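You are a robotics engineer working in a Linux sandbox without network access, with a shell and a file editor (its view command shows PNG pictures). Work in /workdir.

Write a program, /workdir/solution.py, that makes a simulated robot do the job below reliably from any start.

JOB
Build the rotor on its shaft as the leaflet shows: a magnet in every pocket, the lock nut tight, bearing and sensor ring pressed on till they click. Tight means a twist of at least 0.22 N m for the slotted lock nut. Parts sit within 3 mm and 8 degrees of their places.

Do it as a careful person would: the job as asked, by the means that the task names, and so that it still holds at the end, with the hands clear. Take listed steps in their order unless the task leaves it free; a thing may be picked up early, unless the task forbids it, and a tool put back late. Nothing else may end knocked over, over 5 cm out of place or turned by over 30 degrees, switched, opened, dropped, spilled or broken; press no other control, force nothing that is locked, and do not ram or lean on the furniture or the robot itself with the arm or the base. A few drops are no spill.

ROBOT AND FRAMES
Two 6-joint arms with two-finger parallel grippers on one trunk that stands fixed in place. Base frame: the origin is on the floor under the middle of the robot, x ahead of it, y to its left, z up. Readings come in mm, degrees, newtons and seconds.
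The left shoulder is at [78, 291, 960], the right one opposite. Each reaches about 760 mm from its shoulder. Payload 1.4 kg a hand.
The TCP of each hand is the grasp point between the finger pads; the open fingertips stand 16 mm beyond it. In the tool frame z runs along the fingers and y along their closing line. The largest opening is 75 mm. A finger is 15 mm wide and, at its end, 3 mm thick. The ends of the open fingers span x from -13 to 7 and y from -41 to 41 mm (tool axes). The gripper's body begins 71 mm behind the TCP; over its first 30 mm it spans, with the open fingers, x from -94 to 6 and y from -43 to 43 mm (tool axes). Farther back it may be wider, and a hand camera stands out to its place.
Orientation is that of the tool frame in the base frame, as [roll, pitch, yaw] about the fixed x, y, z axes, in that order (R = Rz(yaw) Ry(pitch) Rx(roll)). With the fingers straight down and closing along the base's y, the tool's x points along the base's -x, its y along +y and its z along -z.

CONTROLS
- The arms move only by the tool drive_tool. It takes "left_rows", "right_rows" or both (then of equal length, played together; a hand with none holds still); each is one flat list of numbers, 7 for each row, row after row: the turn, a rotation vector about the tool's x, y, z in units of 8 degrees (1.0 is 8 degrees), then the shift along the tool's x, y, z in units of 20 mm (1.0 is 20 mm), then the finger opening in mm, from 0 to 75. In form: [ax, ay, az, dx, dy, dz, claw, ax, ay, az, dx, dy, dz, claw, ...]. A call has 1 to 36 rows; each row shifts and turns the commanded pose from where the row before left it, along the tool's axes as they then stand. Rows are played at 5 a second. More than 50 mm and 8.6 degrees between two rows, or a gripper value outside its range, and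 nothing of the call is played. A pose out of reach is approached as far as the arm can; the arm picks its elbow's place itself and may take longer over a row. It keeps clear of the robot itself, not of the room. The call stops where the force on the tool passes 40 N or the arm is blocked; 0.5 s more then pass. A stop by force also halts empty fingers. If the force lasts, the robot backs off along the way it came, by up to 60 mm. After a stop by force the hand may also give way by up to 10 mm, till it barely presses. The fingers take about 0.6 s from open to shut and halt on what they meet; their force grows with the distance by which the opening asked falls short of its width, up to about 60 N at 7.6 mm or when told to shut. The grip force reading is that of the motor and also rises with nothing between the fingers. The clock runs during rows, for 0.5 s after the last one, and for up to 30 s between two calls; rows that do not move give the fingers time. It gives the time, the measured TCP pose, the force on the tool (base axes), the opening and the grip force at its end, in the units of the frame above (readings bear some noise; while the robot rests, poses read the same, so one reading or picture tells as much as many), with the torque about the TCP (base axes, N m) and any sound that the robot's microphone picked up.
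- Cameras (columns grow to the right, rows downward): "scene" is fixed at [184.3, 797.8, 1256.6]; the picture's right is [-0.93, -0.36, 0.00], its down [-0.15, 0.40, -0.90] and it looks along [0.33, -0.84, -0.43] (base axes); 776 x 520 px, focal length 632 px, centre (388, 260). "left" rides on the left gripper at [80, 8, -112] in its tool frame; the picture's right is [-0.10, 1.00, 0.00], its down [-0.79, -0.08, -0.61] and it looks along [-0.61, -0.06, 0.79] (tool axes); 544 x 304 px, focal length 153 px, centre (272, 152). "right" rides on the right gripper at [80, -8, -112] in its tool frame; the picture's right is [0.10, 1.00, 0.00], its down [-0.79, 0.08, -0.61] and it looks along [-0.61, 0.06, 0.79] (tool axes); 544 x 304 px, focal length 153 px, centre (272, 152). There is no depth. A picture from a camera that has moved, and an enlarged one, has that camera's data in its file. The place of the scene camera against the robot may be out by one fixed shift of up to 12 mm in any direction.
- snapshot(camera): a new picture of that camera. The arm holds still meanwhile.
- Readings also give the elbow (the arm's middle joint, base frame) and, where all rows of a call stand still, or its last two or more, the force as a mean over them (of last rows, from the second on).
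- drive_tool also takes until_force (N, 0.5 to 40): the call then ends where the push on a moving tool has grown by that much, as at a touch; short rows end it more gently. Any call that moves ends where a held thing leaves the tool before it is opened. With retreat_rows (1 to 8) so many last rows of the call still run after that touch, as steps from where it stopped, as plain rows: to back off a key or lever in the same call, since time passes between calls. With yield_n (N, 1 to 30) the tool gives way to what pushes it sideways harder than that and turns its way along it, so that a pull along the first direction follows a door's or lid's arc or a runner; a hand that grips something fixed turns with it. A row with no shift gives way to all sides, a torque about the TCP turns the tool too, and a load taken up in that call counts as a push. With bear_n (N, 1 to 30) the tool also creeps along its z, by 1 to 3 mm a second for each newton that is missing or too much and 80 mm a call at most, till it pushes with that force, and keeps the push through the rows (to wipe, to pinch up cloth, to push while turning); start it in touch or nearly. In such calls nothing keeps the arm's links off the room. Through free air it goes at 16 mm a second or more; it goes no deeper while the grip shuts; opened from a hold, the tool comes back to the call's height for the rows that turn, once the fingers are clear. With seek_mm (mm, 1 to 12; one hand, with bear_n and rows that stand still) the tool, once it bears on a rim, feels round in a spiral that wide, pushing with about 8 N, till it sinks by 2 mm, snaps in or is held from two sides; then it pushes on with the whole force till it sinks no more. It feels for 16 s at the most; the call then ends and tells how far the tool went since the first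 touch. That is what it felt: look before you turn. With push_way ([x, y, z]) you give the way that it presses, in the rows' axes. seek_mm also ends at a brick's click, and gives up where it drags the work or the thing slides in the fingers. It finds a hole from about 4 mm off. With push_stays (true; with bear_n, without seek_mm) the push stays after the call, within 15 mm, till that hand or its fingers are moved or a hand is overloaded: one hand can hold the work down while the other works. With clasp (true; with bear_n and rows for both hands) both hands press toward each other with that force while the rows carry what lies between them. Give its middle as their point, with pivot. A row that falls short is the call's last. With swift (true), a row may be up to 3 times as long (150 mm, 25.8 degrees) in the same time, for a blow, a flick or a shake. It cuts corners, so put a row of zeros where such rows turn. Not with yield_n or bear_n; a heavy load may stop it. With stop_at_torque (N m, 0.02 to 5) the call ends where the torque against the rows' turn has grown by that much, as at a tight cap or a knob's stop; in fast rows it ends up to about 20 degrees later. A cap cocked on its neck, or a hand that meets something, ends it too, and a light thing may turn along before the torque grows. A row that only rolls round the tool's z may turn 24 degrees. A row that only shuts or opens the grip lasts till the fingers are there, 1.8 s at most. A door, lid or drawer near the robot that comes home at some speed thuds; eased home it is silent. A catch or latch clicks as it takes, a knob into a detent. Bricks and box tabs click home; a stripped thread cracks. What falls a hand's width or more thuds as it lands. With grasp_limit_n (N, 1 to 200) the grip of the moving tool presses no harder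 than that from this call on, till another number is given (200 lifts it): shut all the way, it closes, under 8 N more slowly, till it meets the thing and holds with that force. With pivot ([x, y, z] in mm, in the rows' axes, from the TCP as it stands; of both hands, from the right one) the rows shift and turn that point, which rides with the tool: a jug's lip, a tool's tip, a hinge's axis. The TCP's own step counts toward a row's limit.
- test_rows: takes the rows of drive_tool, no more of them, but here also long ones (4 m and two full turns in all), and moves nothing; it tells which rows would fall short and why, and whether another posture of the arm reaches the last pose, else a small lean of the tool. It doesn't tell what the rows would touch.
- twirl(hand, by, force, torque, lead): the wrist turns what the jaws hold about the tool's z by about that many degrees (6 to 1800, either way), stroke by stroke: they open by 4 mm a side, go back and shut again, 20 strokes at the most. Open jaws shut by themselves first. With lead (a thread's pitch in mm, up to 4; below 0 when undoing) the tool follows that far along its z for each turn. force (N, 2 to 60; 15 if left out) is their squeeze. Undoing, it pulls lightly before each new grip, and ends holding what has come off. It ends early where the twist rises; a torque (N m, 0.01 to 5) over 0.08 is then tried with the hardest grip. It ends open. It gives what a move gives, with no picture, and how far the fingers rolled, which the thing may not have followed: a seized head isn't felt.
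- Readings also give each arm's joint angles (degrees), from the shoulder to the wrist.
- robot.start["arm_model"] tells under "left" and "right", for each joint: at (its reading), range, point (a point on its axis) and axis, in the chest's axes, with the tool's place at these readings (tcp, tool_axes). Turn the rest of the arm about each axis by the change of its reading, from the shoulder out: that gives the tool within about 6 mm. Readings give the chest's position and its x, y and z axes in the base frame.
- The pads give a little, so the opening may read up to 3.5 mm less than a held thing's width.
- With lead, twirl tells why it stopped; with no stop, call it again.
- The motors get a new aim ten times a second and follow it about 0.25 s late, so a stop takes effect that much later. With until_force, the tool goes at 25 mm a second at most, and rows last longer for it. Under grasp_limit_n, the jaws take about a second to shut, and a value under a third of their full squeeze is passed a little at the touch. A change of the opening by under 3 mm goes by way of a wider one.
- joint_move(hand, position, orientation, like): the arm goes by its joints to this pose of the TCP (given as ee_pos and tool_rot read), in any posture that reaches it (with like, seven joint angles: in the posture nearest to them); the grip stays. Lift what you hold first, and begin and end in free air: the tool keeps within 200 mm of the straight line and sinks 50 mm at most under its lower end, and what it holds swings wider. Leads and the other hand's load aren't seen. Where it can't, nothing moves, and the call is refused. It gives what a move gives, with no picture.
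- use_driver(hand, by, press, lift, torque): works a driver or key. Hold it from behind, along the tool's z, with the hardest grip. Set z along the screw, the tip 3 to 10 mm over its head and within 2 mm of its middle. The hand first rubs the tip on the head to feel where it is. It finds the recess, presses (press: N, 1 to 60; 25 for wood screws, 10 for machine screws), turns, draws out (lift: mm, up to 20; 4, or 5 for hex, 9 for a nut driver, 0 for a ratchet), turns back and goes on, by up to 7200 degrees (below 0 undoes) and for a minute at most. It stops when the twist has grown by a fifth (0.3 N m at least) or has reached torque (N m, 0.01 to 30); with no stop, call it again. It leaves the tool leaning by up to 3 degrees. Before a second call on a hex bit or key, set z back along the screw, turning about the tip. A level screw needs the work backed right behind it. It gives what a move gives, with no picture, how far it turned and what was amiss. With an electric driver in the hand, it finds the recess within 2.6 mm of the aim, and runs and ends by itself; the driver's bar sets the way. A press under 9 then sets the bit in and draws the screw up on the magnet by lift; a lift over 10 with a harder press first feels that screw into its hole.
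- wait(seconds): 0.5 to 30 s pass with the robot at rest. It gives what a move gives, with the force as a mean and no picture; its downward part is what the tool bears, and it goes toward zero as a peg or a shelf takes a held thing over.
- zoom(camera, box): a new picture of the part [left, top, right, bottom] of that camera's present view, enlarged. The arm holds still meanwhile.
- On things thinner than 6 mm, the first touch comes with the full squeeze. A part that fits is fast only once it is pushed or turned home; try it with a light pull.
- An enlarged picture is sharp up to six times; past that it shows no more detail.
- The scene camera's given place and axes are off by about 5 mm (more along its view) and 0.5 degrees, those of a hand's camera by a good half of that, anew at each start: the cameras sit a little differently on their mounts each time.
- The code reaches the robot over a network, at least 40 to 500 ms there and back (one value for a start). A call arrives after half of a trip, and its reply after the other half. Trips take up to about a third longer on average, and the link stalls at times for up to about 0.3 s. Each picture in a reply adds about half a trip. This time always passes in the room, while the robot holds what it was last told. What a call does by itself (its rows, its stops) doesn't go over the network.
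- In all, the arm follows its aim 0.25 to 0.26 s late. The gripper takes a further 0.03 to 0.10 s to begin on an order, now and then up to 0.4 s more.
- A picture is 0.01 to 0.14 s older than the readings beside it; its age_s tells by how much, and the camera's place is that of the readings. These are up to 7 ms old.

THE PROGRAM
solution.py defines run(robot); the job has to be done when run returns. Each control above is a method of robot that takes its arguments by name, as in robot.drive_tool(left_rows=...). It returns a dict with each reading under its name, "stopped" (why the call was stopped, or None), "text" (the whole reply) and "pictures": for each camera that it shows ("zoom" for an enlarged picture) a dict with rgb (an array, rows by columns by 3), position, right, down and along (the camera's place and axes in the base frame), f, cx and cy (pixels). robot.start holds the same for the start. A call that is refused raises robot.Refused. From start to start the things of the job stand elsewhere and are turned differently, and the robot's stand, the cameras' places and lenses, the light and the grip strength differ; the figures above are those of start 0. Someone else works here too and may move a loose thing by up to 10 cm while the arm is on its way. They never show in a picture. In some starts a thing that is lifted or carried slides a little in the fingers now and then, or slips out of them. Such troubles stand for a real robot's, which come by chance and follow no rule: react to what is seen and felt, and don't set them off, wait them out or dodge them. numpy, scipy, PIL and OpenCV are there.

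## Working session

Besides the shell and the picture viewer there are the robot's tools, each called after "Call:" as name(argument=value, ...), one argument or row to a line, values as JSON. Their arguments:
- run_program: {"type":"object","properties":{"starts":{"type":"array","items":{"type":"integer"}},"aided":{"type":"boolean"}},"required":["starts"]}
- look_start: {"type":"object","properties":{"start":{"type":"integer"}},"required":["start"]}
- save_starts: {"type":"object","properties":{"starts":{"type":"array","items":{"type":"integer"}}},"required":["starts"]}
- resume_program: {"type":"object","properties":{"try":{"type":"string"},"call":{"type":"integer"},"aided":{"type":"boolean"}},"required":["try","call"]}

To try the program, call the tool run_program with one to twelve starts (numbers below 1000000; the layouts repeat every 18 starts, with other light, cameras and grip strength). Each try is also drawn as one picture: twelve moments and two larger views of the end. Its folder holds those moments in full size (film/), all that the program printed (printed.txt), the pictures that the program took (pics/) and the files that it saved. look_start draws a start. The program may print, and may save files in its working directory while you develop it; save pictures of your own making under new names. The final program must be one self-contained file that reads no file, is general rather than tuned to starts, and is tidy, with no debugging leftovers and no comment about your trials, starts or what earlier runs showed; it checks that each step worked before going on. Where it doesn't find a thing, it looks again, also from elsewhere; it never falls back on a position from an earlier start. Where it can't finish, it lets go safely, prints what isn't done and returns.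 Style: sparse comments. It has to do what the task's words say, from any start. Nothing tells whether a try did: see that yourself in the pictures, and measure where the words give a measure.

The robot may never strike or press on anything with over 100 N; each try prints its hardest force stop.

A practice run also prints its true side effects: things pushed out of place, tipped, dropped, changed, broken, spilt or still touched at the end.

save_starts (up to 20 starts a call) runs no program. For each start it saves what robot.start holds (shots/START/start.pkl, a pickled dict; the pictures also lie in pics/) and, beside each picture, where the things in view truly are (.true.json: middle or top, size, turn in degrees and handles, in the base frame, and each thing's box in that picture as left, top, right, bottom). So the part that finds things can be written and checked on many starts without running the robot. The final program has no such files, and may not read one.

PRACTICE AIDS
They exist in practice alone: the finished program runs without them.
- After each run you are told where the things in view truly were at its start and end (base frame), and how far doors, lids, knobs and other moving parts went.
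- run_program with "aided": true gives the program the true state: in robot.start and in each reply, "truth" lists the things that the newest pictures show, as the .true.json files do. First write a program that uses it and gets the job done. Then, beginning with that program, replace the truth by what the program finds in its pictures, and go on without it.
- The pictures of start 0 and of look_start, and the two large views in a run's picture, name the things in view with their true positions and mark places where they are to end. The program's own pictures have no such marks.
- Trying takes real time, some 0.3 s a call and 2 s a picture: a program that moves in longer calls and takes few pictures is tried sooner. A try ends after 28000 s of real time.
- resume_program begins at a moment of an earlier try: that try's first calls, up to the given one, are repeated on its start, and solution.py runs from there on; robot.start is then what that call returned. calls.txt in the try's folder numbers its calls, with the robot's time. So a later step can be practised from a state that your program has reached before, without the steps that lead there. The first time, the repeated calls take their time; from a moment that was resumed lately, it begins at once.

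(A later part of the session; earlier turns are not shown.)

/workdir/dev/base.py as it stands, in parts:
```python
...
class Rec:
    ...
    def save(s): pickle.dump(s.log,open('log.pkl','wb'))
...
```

Call:
run_program(
  starts=[223,224,225,226,227,228,229,230,231,232,233,234],
)

```text
start 223: the program ran to its end; ended at 1379 s after 717 calls; force stops 0; side effects: none; picture: runs/060_start223/film.png
truly, at the start (base frame, mm): balance disc middle [622.0, 77.0, 744.0], turned 114.0 degrees; lamination stack middle [420.0, -60.0, 753.0], turned 3.0 degrees; magnet blank middle [487.0, 174.0, 756.0], turned -15.0 degrees; magnet blank middle [474.0, 128.0, 756.0], turned -15.0 degrees; magnet blank middle [462.0, 82.0, 756.0], turned -15.0 degrees; magnet blank middle [533.0, 162.0, 756.0], turned -15.0 degrees; magnet blank middle [521.0, 115.0, 756.0], turned -15.0 degrees; magnet blank middle [508.0, 69.0, 756.0], turned -15.0 degrees; lamination stack middle [614.0, -259.0, 753.0], turned 155.0 degrees; magnet blank middle [382.0, -218.0, 756.0], turned -30.0 degrees; magnet blank middle [359.0, -260.0, 756.0], turned -30.0 degrees; magnet blank middle [335.0, -302.0, 756.0], turned -30.0 degrees; magnet blank middle [424.0, -242.0, 756.0], turned -30.0 degrees; magnet blank middle [400.0, -284.0, 756.0], turned -30.0 degrees; magnet blank middle [377.0, -326.0, 756.0], turned -30.0 degrees; balance disc middle [368.0, -418.0, 744.0], turned 124.0 degrees
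truly, at the end (base frame, mm): balance disc middle [530.0, -50.0, 855.0], turned -87.0 degrees; lamination stack middle [530.0, -50.0, 812.0], turned -92.0 degrees; magnet blank middle [541.0, -32.0, 813.0], turned 58.0 degrees; lamination stack middle [530.0, -50.0, 838.0], turned -92.0 degrees; balance disc middle [530.0, -50.0, 795.0], turned -90.0 degrees; slotted lock nut middle [530.0, -50.0, 864.0], turned -32.0 degrees; rotor bearing middle [530.0, -50.0, 877.0], turned 127.0 degrees; sensor ring middle [530.0, -50.0, 889.0], turned -156.0 degrees; magnet holder middle [379.0, -274.0, 746.0], turned -119.0 degrees; rotor shaft middle [530.0, -50.0, 824.0], turned -91.0 degrees; magnet holder middle [497.0, 120.0, 746.0], turned -103.0 degrees
The rotor is built.

start 224: the program ran to its end; ended at 1303 s after 661 calls; force stops 0; side effects: none; picture: runs/060_start224/film.png
truly, at the start (base frame, mm): balance disc middle [622.0, 121.0, 744.0], turned -147.0 degrees; lamination stack middle [294.0, -123.0, 753.0], turned 156.0 degrees; magnet blank middle [351.0, 215.0, 756.0], turned 6.0 degrees; magnet blank middle [356.0, 167.0, 756.0], turned 6.0 degrees; magnet blank middle [361.0, 119.0, 756.0], turned 6.0 degrees; magnet blank middle [399.0, 220.0, 756.0], turned 6.0 degrees; magnet blank middle [404.0, 172.0, 756.0], turned 6.0 degrees; magnet blank middle [409.0, 124.0, 756.0], turned 6.0 degrees; lamination stack middle [384.0, 18.0, 753.0], turned -105.0 degrees; magnet blank middle [382.0, -199.0, 756.0], turned 15.0 degrees; magnet blank middle [395.0, -246.0, 756.0], turned 15.0 degrees; magnet blank middle [407.0, -292.0, 756.0], turned 15.0 degrees; magnet blank middle [428.0, -186.0, 756.0], turned 15.0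 degrees; magnet blank middle [441.0, -233.0, 756.0], turned 15.0 degrees; magnet blank middle [454.0, -279.0, 756.0], turned 15.0 degrees; balance disc middle [463.0, -458.0, 744.0], turned -33.0 degrees
truly, at the end (base frame, mm): balance disc middle [480.0, 0.0, 795.0], turned -91.0 degrees; lamination stack middle [480.0, 0.0, 838.0], turned -90.0 degrees; magnet blank middle [502.0, 0.0, 813.0], turned -1.0 degrees; magnet blank middle [470.0, 18.0, 839.0], turned -60.0 degrees; magnet blank middle [469.0, 18.0, 813.0], turned -60.0 degrees; magnet blank middle [501.0, 0.0, 839.0], turned 0.0 degrees; lamination stack middle [480.0, 0.0, 812.0], turned -90.0 degrees; balance disc middle [480.0, 0.0, 855.0], turned -90.0 degrees; slotted lock nut middle [480.0, 0.0, 864.0], turned -55.0 degrees; rotor bearing middle [480.0, 0.0, 877.0], turned -133.0 degrees; sensor ring middle [480.0, 0.0, 889.0], turned 179.0 degrees; magnet holder middle [380.0, 171.0, 746.0], turned -84.0 degrees; rotor shaft middle [480.0, 0.0, 824.0], turned -91.0 degrees; magnet holder middle [418.0, -239.0, 746.0], turned -75.0 degrees
The rotor is built.

start 225: the program ran to its end; ended at 1608 s after 757 calls; force stops 0; side effects: none; picture: runs/060_start225/film.png
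truly, at the start (base frame, mm): balance disc middle [552.0, 304.0, 744.0], turned 51.0 degrees; lamination stack middle [365.0, -14.0, 753.0], turned 68.0 degrees; magnet blank middle [391.0, 214.0, 756.0], turned 8.0 degrees; magnet blank middle [398.0, 167.0, 756.0], turned 8.0 degrees; magnet blank middle [405.0, 119.0, 756.0], turned 8.0 degrees; magnet blank middle [439.0, 221.0, 756.0], turned 8.0 degrees; magnet blank middle [446.0, 173.0, 756.0], turned 8.0 degrees; magnet blank middle [452.0, 126.0, 756.0], turned 8.0 degrees; lamination stack middle [579.0, 54.0, 753.0], turned -74.0 degrees; magnet blank middle [400.0, -131.0, 756.0], turned 3.0 degrees; magnet blank middle [402.0, -179.0, 756.0], turned 3.0 degrees; magnet blank middle [405.0, -227.0, 756.0], turned 3.0 degrees; magnet blank middle [448.0, -129.0, 756.0], turned 3.0 degrees; magnet blank middle [450.0, -177.0, 756.0], turned 3.0 degrees; magnet blank middle [453.0, -225.0, 756.0], turned 3.0 degrees; balance disc middle [534.0, -140.0, 744.0], turned 71.0 degrees
truly, at the end (base frame, mm): balance disc middle [480.0, 50.0, 795.0], turned -91.0 degrees; lamination stack middle [480.0, 50.0, 838.0], turned -91.0 degrees; magnet blank middle [490.0, 31.0, 813.0], turned -62.0 degrees; magnet blank middle [469.0, 69.0, 839.0], turned -60.0 degrees; magnet blank middle [502.0, 49.0, 813.0], turned -2.0 degrees; magnet blank middle [470.0, 69.0, 813.0], turned -62.0 degrees; magnet blank middle [469.0, 31.0, 839.0], turned 60.0 degrees; lamination stack middle [480.0, 50.0, 812.0], turned -92.0 degrees; balance disc middle [480.0, 50.0, 855.0], turned -91.0 degrees; slotted lock nut middle [480.0, 50.0, 864.0], turned 81.0 degrees; rotor bearing middle [480.0, 50.0, 877.0], turned 28.0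 degrees; sensor ring middle [480.0, 50.0, 889.0], turned -28.0 degrees; magnet holder middle [426.0, -178.0, 746.0], turned -87.0 degrees; rotor shaft middle [480.0, 50.0, 824.0], turned -91.0 degrees; magnet holder middle [421.0, 170.0, 746.0], turned -82.0 degrees
The rotor is built.

start 226: the program ran to its end; ended at 1295 s after 705 calls; force stops 0; side effects: none; picture: runs/060_start226/film.png
truly, at the start (base frame, mm): balance disc middle [472.0, 287.0, 744.0], turned -76.0 degrees; lamination stack middle [562.0, 216.0, 753.0], turned 18.0 degrees; magnet blank middle [435.0, 134.0, 756.0], turned -14.0 degrees; magnet blank middle [423.0, 87.0, 756.0], turned -14.0 degrees; magnet blank middle [411.0, 41.0, 756.0], turned -14.0 degrees; magnet blank middle [482.0, 122.0, 756.0], turned -14.0 degrees; magnet blank middle [470.0, 75.0, 756.0], turned -14.0 degrees; magnet blank middle [458.0, 29.0, 756.0], turned -14.0 degrees; lamination stack middle [629.0, -313.0, 753.0], turned 39.0 degrees; magnet blank middle [457.0, -276.0, 756.0], turned 18.0 degrees; magnet blank middle [472.0, -321.0, 756.0], turned 18.0 degrees; magnet blank middle [487.0, -367.0, 756.0], turned 18.0 degrees; magnet blank middle [503.0, -261.0, 756.0], turned 18.0 degrees; magnet blank middle [518.0, -307.0, 756.0], turned 18.0 degrees; magnet blank middle [533.0, -352.0, 756.0], turned 18.0 degrees; balance disc middle [696.0, -442.0, 744.0], turned -166.0 degrees
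truly, at the end (base frame, mm): balance disc middle [530.0, -50.0, 795.0], turned -91.0 degrees; lamination stack middle [530.0, -50.0, 812.0], turned -92.0 degrees; lamination stack middle [530.0, -50.0, 838.0], turned -91.0 degrees; balance disc middle [530.0, -50.0, 855.0], turned -86.0 degrees; slotted lock nut middle [530.0, -50.0, 864.0], turned -46.0 degrees; rotor bearing middle [530.0, -50.0, 877.0], turned 10.0 degrees; sensor ring middle [530.0, -50.0, 889.0], turned 146.0 degrees; rotor shaft middle [530.0, -50.0, 824.0], turned -91.0 degrees; magnet holder middle [494.0, -313.0, 746.0], turned -72.0 degrees; magnet holder middle [446.0, 81.0, 746.0], turned -104.0 degrees
The rotor is built.

start 227: the program ran to its end; ended at 1362 s after 732 calls; force stops 0; side effects: none; picture: runs/060_start227/film.png
truly, at the start (base frame, mm): balance disc middle [393.0, 431.0, 744.0], turned 40.0 degrees; lamination stack middle [385.0, 83.0, 753.0], turned -45.0 degrees; magnet blank middle [432.0, 310.0, 756.0], turned -32.0 degrees; magnet blank middle [407.0, 270.0, 756.0], turned -32.0 degrees; magnet blank middle [382.0, 229.0, 756.0], turned -32.0 degrees; magnet blank middle [473.0, 285.0, 756.0], turned -32.0 degrees; magnet blank middle [448.0, 244.0, 756.0], turned -32.0 degrees; magnet blank middle [423.0, 204.0, 756.0], turned -32.0 degrees; lamination stack middle [518.0, -38.0, 753.0], turned -32.0 degrees; magnet blank middle [372.0, -71.0, 756.0], turned -4.0 degrees; magnet blank middle [369.0, -118.0, 756.0], turned -4.0 degrees; magnet blank middle [366.0, -166.0, 756.0], turned -4.0 degrees; magnet blank middle [420.0, -74.0, 756.0], turned -4.0 degrees; magnet blank middle [417.0, -122.0, 756.0], turned -4.0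 degrees; magnet blank middle [413.0, -170.0, 756.0], turned -4.0 degrees; balance disc middle [499.0, -308.0, 744.0], turned 35.0 degrees
truly, at the end (base frame, mm): balance disc middle [480.0, 100.0, 795.0], turned -91.0 degrees; lamination stack middle [480.0, 100.0, 812.0], turned -91.0 degrees; magnet blank middle [501.0, 100.0, 813.0], turned -1.0 degrees; magnet blank middle [491.0, 82.0, 813.0], turned -61.0 degrees; magnet blank middle [490.0, 81.0, 839.0], turned -62.0 degrees; magnet blank middle [501.0, 100.0, 839.0], turned -2.0 degrees; magnet blank middle [469.0, 119.0, 813.0], turned -60.0 degrees; magnet blank middle [459.0, 100.0, 813.0], turned -1.0 degrees; lamination stack middle [480.0, 100.0, 838.0], turned -92.0 degrees; magnet blank middle [491.0, 119.0, 813.0], turned 59.0 degrees; magnet blank middle [491.0, 119.0, 839.0], turned 58.0 degrees; magnet blank middle [458.0, 101.0, 839.0], turned -2.0 degrees; magnet blank middle [470.0, 119.0, 839.0], turned 118.0 degrees; balance disc middle [480.0, 100.0, 855.0], turned -90.0 degrees; slotted lock nut middle [480.0, 100.0, 864.0], turned 26.0 degrees; rotor bearing middle [480.0, 100.0, 877.0], turned -49.0 degrees
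The rotor is built.

start 228: the program ran to its end; ended at 1728 s after 928 calls; force stops 0; side effects: none; picture: runs/060_start228/film.png
truly, at the start (base frame, mm): balance disc middle [474.0, 54.0, 744.0], turned 91.0 degrees; lamination stack middle [698.0, 353.0, 753.0], turned -28.0 degrees; magnet blank middle [488.0, 365.0, 756.0], turned -4.0 degrees; magnet blank middle [485.0, 318.0, 756.0], turned -4.0 degrees; magnet blank middle [481.0, 270.0, 756.0], turned -4.0 degrees; magnet blank middle [536.0, 362.0, 756.0], turned -4.0 degrees; magnet blank middle [533.0, 314.0, 756.0], turned -4.0 degrees; magnet blank middle [529.0, 266.0, 756.0], turned -4.0 degrees; lamination stack middle [590.0, 185.0, 753.0], turned 59.0 degrees; magnet blank middle [498.0, -18.0, 756.0], turned -17.0 degrees; magnet blank middle [484.0, -64.0, 756.0], turned -17.0 degrees; magnet blank middle [470.0, -109.0, 756.0], turned -17.0 degrees; magnet blank middle [544.0, -32.0, 756.0], turned -17.0 degrees; magnet blank middle [530.0, -78.0, 756.0], turned -17.0 degrees; magnet blank middle [516.0, -124.0, 756.0], turned -17.0 degrees; balance disc middle [690.0, -263.0, 744.0], turned -5.0 degrees
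truly, at the end (base frame, mm): balance disc middle [580.0, 100.0, 795.0], turned -92.0 degrees; lamination stack middle [580.0, 100.0, 812.0], turned -92.0 degrees; magnet blank middle [569.0, 82.0, 839.0], turned -122.0 degrees; magnet blank middle [591.0, 118.0, 839.0], turned -122.0 degrees; magnet blank middle [558.0, 100.0, 839.0], turned -2.0 degrees; magnet blank middle [590.0, 81.0, 813.0], turned -62.0 degrees; magnet blank middle [590.0, 81.0, 839.0], turned -62.0 degrees; lamination stack middle [580.0, 100.0, 838.0], turned -92.0 degrees; magnet blank middle [601.0, 99.0, 839.0], turned -2.0 degrees; magnet blank middle [570.0, 119.0, 839.0], turned -62.0 degrees; magnet blank middle [591.0, 118.0, 813.0], turned 58.0 degrees; magnet blank middle [558.0, 100.0, 813.0], turned -1.0 degrees; magnet blank middle [569.0, 118.0, 813.0], turned -62.0 degrees; magnet blank middle [601.0, 99.0, 813.0], turned -1.0 degrees; balance disc middle [580.0, 100.0, 855.0], turned -91.0 degrees; slotted lock nut middle [580.0, 100.0, 864.0], turned 149.0 degrees
The rotor is built.

start 229: the program ran to its end; ended at 1457 s after 751 calls; force stops 0; side effects: none; picture: runs/060_start229/film.png
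truly, at the start (base frame, mm): balance disc middle [357.0, 338.0, 744.0], turned 77.0 degrees; lamination stack middle [664.0, 131.0, 753.0], turned 20.0 degrees; magnet blank middle [490.0, 253.0, 756.0], turned 29.0 degrees; magnet blank middle [513.0, 211.0, 756.0], turned 29.0 degrees; magnet blank middle [536.0, 169.0, 756.0], turned 29.0 degrees; magnet blank middle [532.0, 276.0, 756.0], turned 29.0 degrees; magnet blank middle [555.0, 234.0, 756.0], turned 29.0 degrees; magnet blank middle [578.0, 192.0, 756.0], turned 29.0 degrees; lamination stack middle [394.0, -30.0, 753.0], turned -39.0 degrees; magnet blank middle [454.0, -177.0, 756.0], turned 5.0 degrees; magnet blank middle [458.0, -225.0, 756.0], turned 5.0 degrees; magnet blank middle [462.0, -273.0, 756.0], turned 5.0 degrees; magnet blank middle [501.0, -173.0, 756.0], turned 5.0 degrees; magnet blank middle [506.0, -221.0, 756.0], turned 5.0 degrees; magnet blank middle [510.0, -268.0, 756.0], turned 5.0 degrees; balance disc middle [533.0, -396.0, 744.0], turned -6.0 degrees
truly, at the end (base frame, mm): balance disc middle [530.0, 0.0, 795.0], turned -94.0 degrees; lamination stack middle [530.0, 0.0, 838.0], turned -91.0 degrees; magnet blank middle [520.0, 19.0, 839.0], turned -61.0 degrees; magnet blank middle [519.0, -18.0, 839.0], turned 59.0 degrees; magnet blank middle [552.0, -1.0, 839.0], turned -1.0 degrees; magnet blank middle [520.0, 19.0, 813.0], turned -61.0 degrees; magnet blank middle [540.0, -19.0, 813.0], turned -61.0 degrees; lamination stack middle [530.0, 0.0, 812.0], turned -91.0 degrees; balance disc middle [530.0, 0.0, 855.0], turned -90.0 degrees; slotted lock nut middle [530.0, 0.0, 864.0], turned 89.0 degrees; rotor bearing middle [530.0, 0.0, 877.0], turned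 -33.0 degrees; sensor ring middle [530.0, 0.0, 889.0], turned -68.0 degrees; rotor shaft middle [530.0, 0.0, 824.0], turned -91.0 degrees; magnet holder middle [481.0, -222.0, 746.0], turned -86.0 degrees
The rotor is built.

start 230: the program ran to its end; ended at 1405 s after 716 calls; force stops 0; side effects: none; picture: runs/060_start230/film.png
truly, at the start (base frame, mm): balance disc middle [403.0, 111.0, 744.0], turned 147.0 degrees; lamination stack middle [458.0, 556.0, 753.0], turned 75.0 degrees; magnet blank middle [479.0, 401.0, 756.0], turned -21.0 degrees; magnet blank middle [462.0, 357.0, 756.0], turned -21.0 degrees; magnet blank middle [445.0, 312.0, 756.0], turned -21.0 degrees; magnet blank middle [524.0, 384.0, 756.0], turned -21.0 degrees; magnet blank middle [507.0, 340.0, 756.0], turned -21.0 degrees; magnet blank middle [490.0, 295.0, 756.0], turned -21.0 degrees; lamination stack middle [335.0, 275.0, 753.0], turned 90.0 degrees; magnet blank middle [401.0, -59.0, 756.0], turned 35.0 degrees; magnet blank middle [429.0, -98.0, 756.0], turned 35.0 degrees; magnet blank middle [456.0, -138.0, 756.0], turned 35.0 degrees; magnet blank middle [441.0, -32.0, 756.0], turned 35.0 degrees; magnet blank middle [468.0, -71.0, 756.0], turned 35.0 degrees; magnet blank middle [495.0, -110.0, 756.0], turned 35.0 degrees; balance disc middle [590.0, 1.0, 744.0], turned 123.0 degrees
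truly, at the end (base frame, mm): balance disc middle [530.0, 150.0, 795.0], turned -91.0 degrees; lamination stack middle [530.0, 150.0, 812.0], turned -90.0 degrees; magnet blank middle [551.0, 150.0, 839.0], turned -1.0 degrees; magnet blank middle [551.0, 150.0, 813.0], turned 0.0 degrees; magnet blank middle [541.0, 132.0, 813.0], turned -60.0 degrees; magnet blank middle [509.0, 151.0, 839.0], turned -1.0 degrees; magnet blank middle [519.0, 168.0, 813.0], turned -61.0 degrees; magnet blank middle [508.0, 150.0, 813.0], turned 0.0 degrees; lamination stack middle [530.0, 150.0, 838.0], turned -91.0 degrees; balance disc middle [530.0, 150.0, 855.0], turned -90.0 degrees; slotted lock nut middle [530.0, 150.0, 864.0], turned -148.0 degrees; rotor bearing middle [530.0, 150.0, 877.0], turned -56.0 degrees; sensor ring middle [530.0, 150.0, 889.0], turned -150.0 degrees; rotor shaft middle [530.0, 150.0, 824.0], turned -91.0 degrees; magnet holder middle [483.0, 347.0, 746.0], turned -111.0 degrees; magnet holder middle [447.0, -83.0, 746.0], turned -55.0 degrees
The rotor is built.

start 231: the program ran to its end; ended at 1257 s after 680 calls; force stops 0; side effects: none; picture: runs/060_start231/film.png
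truly, at the start (base frame, mm): balance disc middle [524.0, 172.0, 744.0], turned -15.0 degrees; lamination stack middle [366.0, 22.0, 753.0], turned 175.0 degrees; magnet blank middle [374.0, 302.0, 756.0], turned -15.0 degrees; magnet blank middle [362.0, 256.0, 756.0], turned -15.0 degrees; magnet blank middle [350.0, 209.0, 756.0], turned -15.0 degrees; magnet blank middle [420.0, 290.0, 756.0], turned -15.0 degrees; magnet blank middle [408.0, 244.0, 756.0], turned -15.0 degrees; magnet blank middle [396.0, 197.0, 756.0], turned -15.0 degrees; lamination stack middle [331.0, -61.0, 753.0], turned -15.0 degrees; magnet blank middle [355.0, -135.0, 756.0], turned 1.0 degrees; magnet blank middle [356.0, -183.0, 756.0], turned 1.0 degrees; magnet blank middle [357.0, -231.0, 756.0], turned 1.0 degrees; magnet blank middle [403.0, -134.0, 756.0], turned 1.0 degrees; magnet blank middle [404.0, -182.0, 756.0], turned 1.0 degrees; magnet blank middle [405.0, -230.0, 756.0], turned 1.0 degrees; balance disc middle [489.0, -92.0, 744.0], turned -41.0 degrees
truly, at the end (base frame, mm): balance disc middle [480.0, 0.0, 855.0], turned -91.0 degrees; lamination stack middle [480.0, 0.0, 838.0], turned -91.0 degrees; magnet blank middle [491.0, -19.0, 813.0], turned -59.0 degrees; magnet blank middle [501.0, -1.0, 813.0], turned 0.0 degrees; magnet blank middle [490.0, -19.0, 839.0], turned -61.0 degrees; magnet blank middle [458.0, 0.0, 813.0], turned -1.0 degrees; magnet blank middle [470.0, 18.0, 813.0], turned -61.0 degrees; magnet blank middle [469.0, 19.0, 839.0], turned -61.0 degrees; lamination stack middle [480.0, 0.0, 812.0], turned -91.0 degrees; balance disc middle [480.0, 0.0, 795.0], turned -92.0 degrees; slotted lock nut middle [480.0, 0.0, 864.0],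 turned 58.0 degrees; rotor bearing middle [480.0, 0.0, 877.0], turned 15.0 degrees; sensor ring middle [480.0, 0.0, 889.0], turned 89.0 degrees; magnet holder middle [380.0, -183.0, 746.0], turned -90.0 degrees; rotor shaft middle [480.0, 0.0, 824.0], turned -91.0 degrees; magnet holder middle [387.0, 248.0, 746.0], turned -104.0 degrees
The rotor is built.

start 232: the program ran to its end; ended at 1624 s after 769 calls; force stops 0; side effects: none; picture: runs/060_start232/film.png
truly, at the start (base frame, mm): balance disc middle [358.0, 327.0, 744.0], turned 38.0 degrees; lamination stack middle [366.0, 23.0, 753.0], turned 127.0 degrees; magnet blank middle [519.0, 271.0, 756.0], turned 29.0 degrees; magnet blank middle [542.0, 229.0, 756.0], turned 29.0 degrees; magnet blank middle [565.0, 187.0, 756.0], turned 29.0 degrees; magnet blank middle [561.0, 294.0, 756.0], turned 29.0 degrees; magnet blank middle [584.0, 252.0, 756.0], turned 29.0 degrees; magnet blank middle [607.0, 210.0, 756.0], turned 29.0 degrees; lamination stack middle [672.0, -422.0, 753.0], turned -87.0 degrees; magnet blank middle [433.0, -119.0, 756.0], turned -7.0 degrees; magnet blank middle [428.0, -167.0, 756.0], turned -7.0 degrees; magnet blank middle [422.0, -215.0, 756.0], turned -7.0 degrees; magnet blank middle [481.0, -125.0, 756.0], turned -7.0 degrees; magnet blank middle [475.0, -173.0, 756.0], turned -7.0 degrees; magnet blank middle [470.0, -221.0, 756.0], turned -7.0 degrees; balance disc middle [613.0, 19.0, 744.0], turned -117.0 degrees
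truly, at the end (base frame, mm): balance disc middle [530.0, 0.0, 855.0], turned -88.0 degrees; lamination stack middle [530.0, 0.0, 812.0], turned -90.0 degrees; magnet blank middle [520.0, 18.0, 839.0], turned -61.0 degrees; magnet blank middle [541.0, 18.0, 839.0], turned 60.0 degrees; magnet blank middle [519.0, -19.0, 839.0], turned 59.0 degrees; magnet blank middle [520.0, 19.0, 813.0], turned -61.0 degrees; magnet blank middle [552.0, 0.0, 813.0], turned -1.0 degrees; magnet blank middle [541.0, -18.0, 813.0], turned -60.0 degrees; lamination stack middle [530.0, 0.0, 838.0], turned -91.0 degrees; balance disc middle [530.0, 0.0, 795.0], turned -90.0 degrees; slotted lock nut middle [530.0, 0.0, 864.0], turned -81.0 degrees; rotor bearing middle [530.0, 0.0, 877.0], turned 125.0 degrees; sensor ring middle [530.0, 0.0, 889.0], turned -115.0 degrees; magnet holder middle [452.0, -174.0, 746.0], turned -97.0 degrees; rotor shaft middle [530.0, 0.0, 824.0], turned -90.0 degrees
The rotor is built.

start 233: the program ran to its end; ended at 1365 s after 740 calls; force stops 0; side effects: none; picture: runs/060_start233/film.png
truly, at the start (base frame, mm): balance disc middle [655.0, 238.0, 744.0], turned 129.0 degrees; lamination stack middle [640.0, -2.0, 753.0], turned 64.0 degrees; magnet blank middle [494.0, 250.0, 756.0], turned 11.0 degrees; magnet blank middle [504.0, 202.0, 756.0], turned 11.0 degrees; magnet blank middle [513.0, 155.0, 756.0], turned 11.0 degrees; magnet blank middle [542.0, 259.0, 756.0], turned 11.0 degrees; magnet blank middle [551.0, 212.0, 756.0], turned 11.0 degrees; magnet blank middle [560.0, 164.0, 756.0], turned 11.0 degrees; lamination stack middle [405.0, -73.0, 753.0], turned 12.0 degrees; magnet blank middle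 [471.0, -209.0, 756.0], turned 23.0 degrees; magnet blank middle [489.0, -253.0, 756.0], turned 23.0 degrees; magnet blank middle [508.0, -297.0, 756.0], turned 23.0 degrees; magnet blank middle [515.0, -190.0, 756.0], turned 23.0 degrees; magnet blank middle [534.0, -234.0, 756.0], turned 23.0 degrees; magnet blank middle [552.0, -278.0, 756.0], turned 23.0 degrees; balance disc middle [665.0, -131.0, 744.0], turned -101.0 degrees
truly, at the end (base frame, mm): balance disc middle [530.0, -50.0, 855.0], turned -87.0 degrees; lamination stack middle [530.0, -50.0, 838.0], turned -89.0 degrees; magnet blank middle [519.0, -32.0, 839.0], turned -59.0 degrees; magnet blank middle [520.0, -69.0, 839.0], turned 61.0 degrees; magnet blank middle [541.0, -31.0, 813.0], turned 61.0 degrees; magnet blank middle [509.0, -51.0, 813.0], turned 1.0 degrees; magnet blank middle [519.0, -31.0, 813.0], turned -58.0 degrees; magnet blank middle [540.0, -31.0, 839.0], turned 61.0 degrees; lamination stack middle [530.0, -50.0, 812.0], turned -89.0 degrees; balance disc middle [530.0, -50.0, 795.0], turned -89.0 degrees; slotted lock nut middle [530.0, -50.0, 864.0], turned -132.0 degrees; rotor bearing middle [530.0, -50.0, 877.0], turned -168.0 degrees; sensor ring middle [530.0, -50.0, 889.0], turned -100.0 degrees; rotor shaft middle [530.0, -50.0, 824.0], turned -90.0 degrees; magnet holder middle [509.0, -244.0, 746.0], turned -67.0 degrees
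The rotor is built.

start 234: the program ran to its end; ended at 1634 s after 747 calls; force stops 0; side effects: none; picture: runs/060_start234/film.png
truly, at the start (base frame, mm): balance disc middle [587.0, 90.0, 744.0], turned -92.0 degrees; lamination stack middle [512.0, 292.0, 753.0], turned 83.0 degrees; magnet blank middle [299.0, 238.0, 756.0], turned -18.0 degrees; magnet blank middle [284.0, 192.0, 756.0], turned -18.0 degrees; magnet blank middle [359.0, 269.0, 756.0], turned -18.0 degrees; magnet blank middle [344.0, 224.0, 756.0], turned -18.0 degrees; magnet blank middle [330.0, 178.0, 756.0], turned -18.0 degrees; lamination stack middle [427.0, -228.0, 753.0], turned -92.0 degrees; magnet blank middle [412.0, -28.0, 756.0], turned 7.0 degrees; magnet blank middle [418.0, -75.0, 756.0], turned 7.0 degrees; magnet blank middle [424.0, -123.0, 756.0], turned 7.0 degrees; magnet blank middle [460.0, -22.0, 756.0], turned 7.0 degrees; magnet blank middle [465.0, -69.0, 756.0], turned 7.0 degrees; magnet blank middle [471.0, -117.0, 756.0], turned 7.0 degrees; balance disc middle [301.0, -160.0, 744.0], turned 87.0 degrees; slotted lock nut middle [733.0, -74.0, 745.0], turned 62.0 degrees
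truly, at the end (base frame, mm): balance disc middle [480.0, 100.0, 795.0], turned -90.0 degrees; lamination stack middle [480.0, 100.0, 838.0], turned -90.0 degrees; magnet blank middle [491.0, 118.0, 813.0], turned 58.0 degrees; magnet blank middle [470.0, 119.0, 813.0], turned -62.0 degrees; magnet blank middle [469.0, 82.0, 813.0], turned -122.0 degrees; magnet blank middle [459.0, 101.0, 813.0], turned -1.0 degrees; magnet blank middle [459.0, 100.0, 839.0], turned 0.0 degrees; magnet blank middle [491.0, 82.0, 839.0], turned -60.0 degrees; lamination stack middle [480.0, 100.0, 812.0], turned -92.0 degrees; balance disc middle [480.0, 100.0, 855.0], turned -88.0 degrees; slotted lock nut middle [480.0, 100.0, 864.0], turned 106.0 degrees; rotor bearing middle [480.0, 100.0, 877.0], turned -140.0 degrees; sensor ring middle [480.0, 100.0, 889.0], turned 143.0 degrees; magnet holder middle [442.0, -69.0, 746.0], turned -82.0 degrees; rotor shaft middle [480.0, 100.0, 824.0], turned -91.0 degrees; magnet holder middle [324.0, 231.0, 746.0], turned -107.0 degrees
The rotor is built.
```

```bash
cd /workdir; for d in runs/060_*; do echo "== $d"; head -20 $d/printed.txt; done; ls runs/060_start223; ls runs/060_start223/film; head -5 runs/060_start223/calls.txt | cut -c1-400
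```

```text
== runs/060_start223
The rotor is built.
== runs/060_start224
The rotor is built.
== runs/060_start225
The rotor is built.
== runs/060_start226
The rotor is built.
== runs/060_start227
The rotor is built.
== runs/060_start228
The rotor is built.
== runs/060_start229
The rotor is built.
== runs/060_start230
The rotor is built.
== runs/060_start231
The rotor is built.
== runs/060_start232
The rotor is built.
== runs/060_start233
The rotor is built.
== runs/060_start234
The rotor is built.
calls.txt
film
film.png
pics
printed.txt
solution.py
00_0s.png
01_42s.png
02_81s.png
03_139s.png
04_205s.png
05_334s.png
06_467s.png
07_676s.png
08_791s.png
09_964s.png
10_1128s.png
11_1379s.png
1 1.2 s joint_move
2 2.7 s wait
3 4.3 s joint_move
4 5.7 s wait
5 5.9 s snapshot
```

View /workdir/runs/060_start228/film.png

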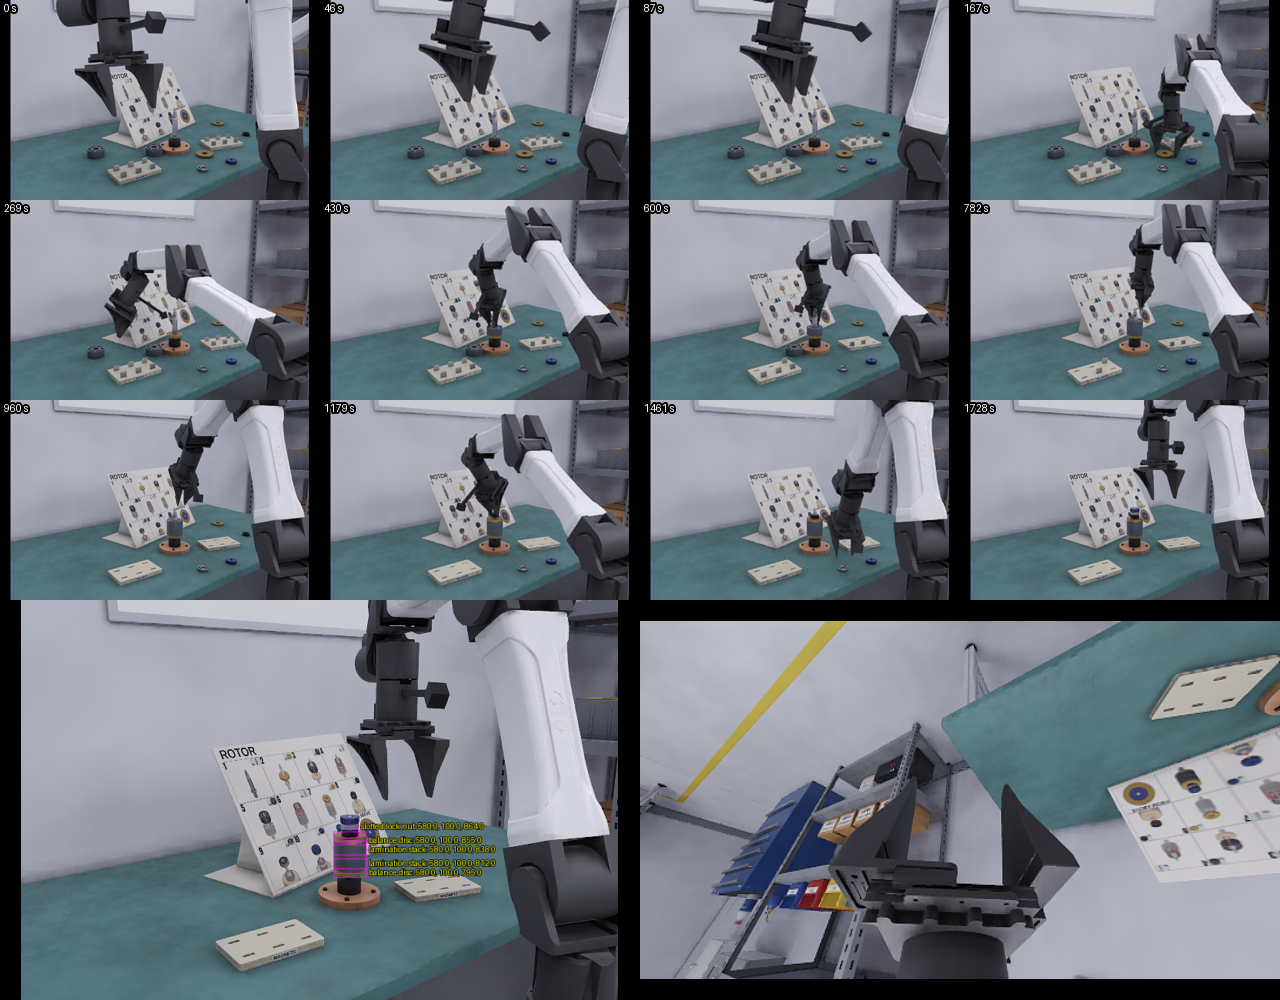

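```bash
cd /workdir; python3 - <<'E'
from PIL import Image, ImageDraw
import glob
ims=[]
for s in range(223,235):
    f=sorted(glob.glob(f'runs/060_start{s}/film/11_*.png'))[0]
    im=Image.open(f).convert('RGB'); 
    if s==223: print(im.size)
    w,h=im.size
    im=im.crop((int(w*.2),int(h*.35),int(w*.9),h)).resize((520,324))
    ImageDraw.Draw(im).text((4,4),str(s),fill=(255,255,0))
    ims.append(im)
M=Image.new('RGB',(520*3,324*4))
for i,im in enumerate(ims): M.paste(im,(520*(i%3),324*(i//3)))
M.save('v/end060.png')
E
for d in runs/060_*; do echo $d $(awk '{print $4}' $d/calls.txt | sort | uniq -c | tr '\n' ' '); done; ls runs/060_start227/pics | tail -6
```

```text
(640, 400)
runs/060_start223 433 drive_tool 68 joint_move 7 snapshot 2 wait 207 zoom
runs/060_start224 395 drive_tool 64 joint_move 6 snapshot 2 wait 194 zoom
runs/060_start225 443 drive_tool 88 joint_move 7 snapshot 2 wait 217 zoom
runs/060_start226 427 drive_tool 65 joint_move 8 snapshot 2 wait 203 zoom
runs/060_start227 430 drive_tool 75 joint_move 12 snapshot 2 wait 213 zoom
runs/060_start228 556 drive_tool 101 joint_move 14 snapshot 2 wait 255 zoom
runs/060_start229 459 drive_tool 76 joint_move 6 snapshot 2 wait 208 zoom
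runs/060_start230 436 drive_tool 64 joint_move 10 snapshot 2 wait 204 zoom
runs/060_start231 400 drive_tool 69 joint_move 6 snapshot 2 wait 203 zoom
runs/060_start232 475 drive_tool 76 joint_move 6 snapshot 2 wait 210 zoom
runs/060_start233 456 drive_tool 69 joint_move 8 snapshot 2 wait 205 zoom
runs/060_start234 457 drive_tool 73 joint_move 6 snapshot 2 wait 209 zoom
778_zoom.json
778_zoom.png
780_zoom.json
780_zoom.png
784_zoom.json
784_zoom.png
```

View /workdir/v/end060.png

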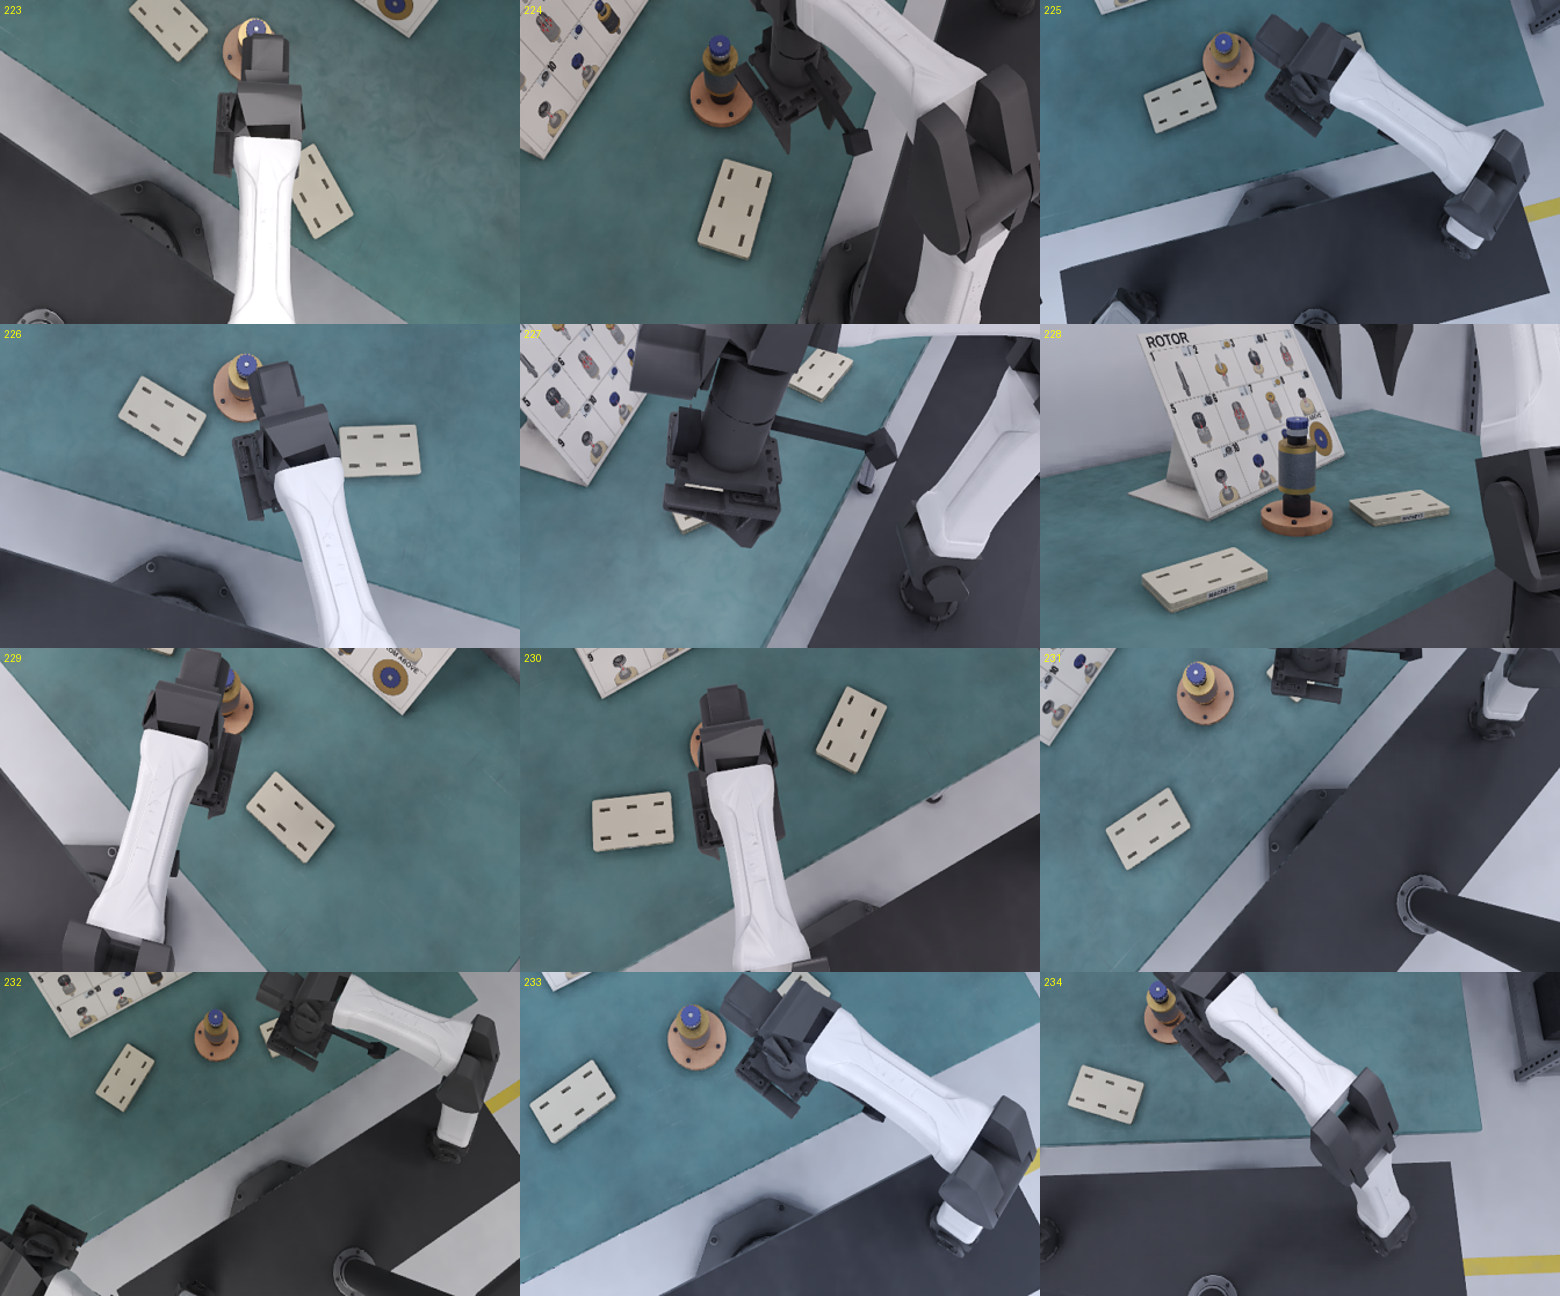

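```bash
cd /workdir; grep -hv -E "^[0-9]+ [0-9.]+ s [a-z_]+$" runs/060_*/calls.txt | sed -E 's/^[0-9]+ [0-9.]+ s //' | cut -c1-110 | sort | uniq -c | sort -rn | head -20; cat src/l_run.py; cat runs/060_start227/pics/784_zoom.json
```

```text
# ---------------------------------------------------------------- the job

class Job(Tidier):

    def steps_left(self):
        """What remains to be done, in the leaflet's order, as name and action."""
        discs, stacks = len(self.all("disc", True)), self.all("stack", True)
        empty = [len(stack.empty) for stack in sorted(stacks, key=lambda p: p.pose[2, 3])] + [6, 6]
        steps = [("lower disc", discs < 1, lambda: self.add_keyed("disc")),
                 ("lower stack", len(stacks) < 1, lambda: self.add_keyed("stack")),
                 (f"{empty[0]} lower magnets", empty[0], self.add_magnet),
                 ("upper stack", len(stacks) < 2, lambda: self.add_keyed("stack")),
                 (f"{empty[1]} upper magnets", empty[1], self.add_magnet),
                 ("upper disc", discs < 2, lambda: self.add_keyed("disc")),
                 ("lock nut", not self.all("nut", True), self.start_nut),
                 ("tightening the nut", not self.tight, self.tighten_nut),
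                 ("bearing", not self.all("bearing", True), lambda: self.press_on("bearing")),
                 ("sensor ring", not self.all("ring", True), lambda: self.press_on("ring"))]
        return [(name, action) for name, left, action in steps if left]

    def build(self):
        troubles = 0
        while self.steps_left():
            try:
                if troubles:
                    self.tidy()
                if len(self.built()) == 1:
                    self.clear_early()
                for _, action in self.steps_left()[:1]:
                    note("STEP", _)
                    action()
                troubles = 0
            except Exception as trouble:
                note("TROUBLE", trouble)
                troubles += 1
                if troubles > 14 or isinstance(trouble, Hopeless):
                    raise

    def withdraw(self):
        try:
            self.free_hands()
            if self.fixture:
                arm = min(self.arms.values(), key=self.parked)
                self.travel(arm, next(self.lookouts(arm), self.park_joints(arm)))
        except Exception as trouble:
            print("While withdrawing:", trouble)


def run(robot):
    job = Job(robot)
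    try:
        job.survey()
        job.build()
    except Exception as trouble:
        print("Stopped:", trouble)
    job.withdraw()
    left = [name for name, _ in job.steps_left()]
    print("Not done: " + ", ".join(left) if left else "The rotor is built.")
{"position": [375.0, 14.0, 951.5], "right": [-0.6902, 0.7207, -0.0643], "down": [0.1473, 0.2269, 0.9627], "along": [0.7084, 0.655, -0.2627], "f": 617.2, "cx": 271.6, "cy": 319.3, "age_s": 0.115}
```

```bash
cd /workdir; ls src; grep -n "^def \|^class \|    def " solution.py | wc -l; sed -n 1,40p solution.py; grep -n "#" solution.py | head -60
```

```text
a_geom.py
b_shapes.py
c_vision.py
d_survey.py
e_arm.py
f_job.py
g_pick.py
h_build.py
i_magnets.py
j_nut.py
k_fallen.py
l_run.py
281
"""Builds the rotor on its shaft: disc, stack, magnets, stack, magnets, disc, nut, bearing, ring.

Lengths are in mm, angles in degrees. Parts are located by fitting their edges in the pictures.
"""
import collections
import contextlib
import itertools
import math

import cv2
import numpy as np
from numpy.linalg import inv, norm
from scipy.optimize import least_squares, linear_sum_assignment
from scipy.spatial import ConvexHull, cKDTree
from scipy.spatial.transform import Rotation

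TABLE = 740.0
UP = np.array([0.0, 0.0, 1.0])


class Trouble(Exception):
    """A step did not work out."""


class Hopeless(Exception):
    """The job cannot be finished."""


class Stopped(Trouble):
    """The robot ended a move early."""


# ---------------------------------------------------------------- geometry

def rot_x(a):
    c, s = math.cos(math.radians(a)), math.sin(math.radians(a))
    return np.array([[1, 0, 0], [0, c, -s], [0, s, c]])


def rot_y(a):
33:# ---------------------------------------------------------------- geometry
111:# ---------------------------------------------------------------- kinematics
169:# ---------------------------------------------------------------- shapes
170:# An edge sample is a point, its direction and its shade: +1 if the side on the left
171:# (seen from the eye) is the darker one, -1 if it is the lighter one, 0 if that is open.
428:# ---------------------------------------------------------------- vision
588:# ---------------------------------------------------------------- finding things on the table
696:# ---------------------------------------------------------------- one arm
700:STIFFNESS = np.array([1.4, 1.4, 1.4, 0.175, 0.175, 0.175])  # N m per degree
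701:USUAL_SAG = np.array([0.0, 0.0, 0.2, 0.4, 0.35, 0.0])  # degrees per N m
704:# An arm's errors: joint offsets, joint sag, a twist of the tool, a shift of the base.
961:# ---------------------------------------------------------------- the bench
972:        self.sided = kind == "stack"  # whether its top can be told from its underside
1045:    # ---- looking
1149:    # ---- calibration
1240:    # ---- getting about
1341:# ---------------------------------------------------------------- picking up and setting down
1343:# height, setback and aside place the fingertips' corner, from the middle of the part's foot
1352:GRIP_ANGLES = {"disc": (10, 360), "stack": (10, 360), "magnet": (90, 180)}  # step and period
1529:        if part.kind == "magnet" and ray[2] > -0.5 * norm(ray):  # a low view tells little of its distance
1672:        across = 0.1 if part.kind == "bearing" else 1.0  # its gleaming rims tell little of its distance
1712:# ---------------------------------------------------------------- discs and stacks
1718:# pushes on a part that rests on a ledge: their length, and their angle to the way in which the axis seems to lie
1826:# ---------------------------------------------------------------- magnets
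1828:TIPPED = rot_y(8)  # a magnet enters with its leading edge lowest
1829:# where that edge lands, along and across the hand's heading, and how far it is dragged; 0 is the pocket's far wall
1966:# ---------------------------------------------------------------- lock nut, bearing and sensor ring
1970:TIGHT = 0.55  # N m as read from the motors, well clear of their friction
2101:# ---------------------------------------------------------------- things that have fallen or been moved
2568:# ---------------------------------------------------------------- the job
```

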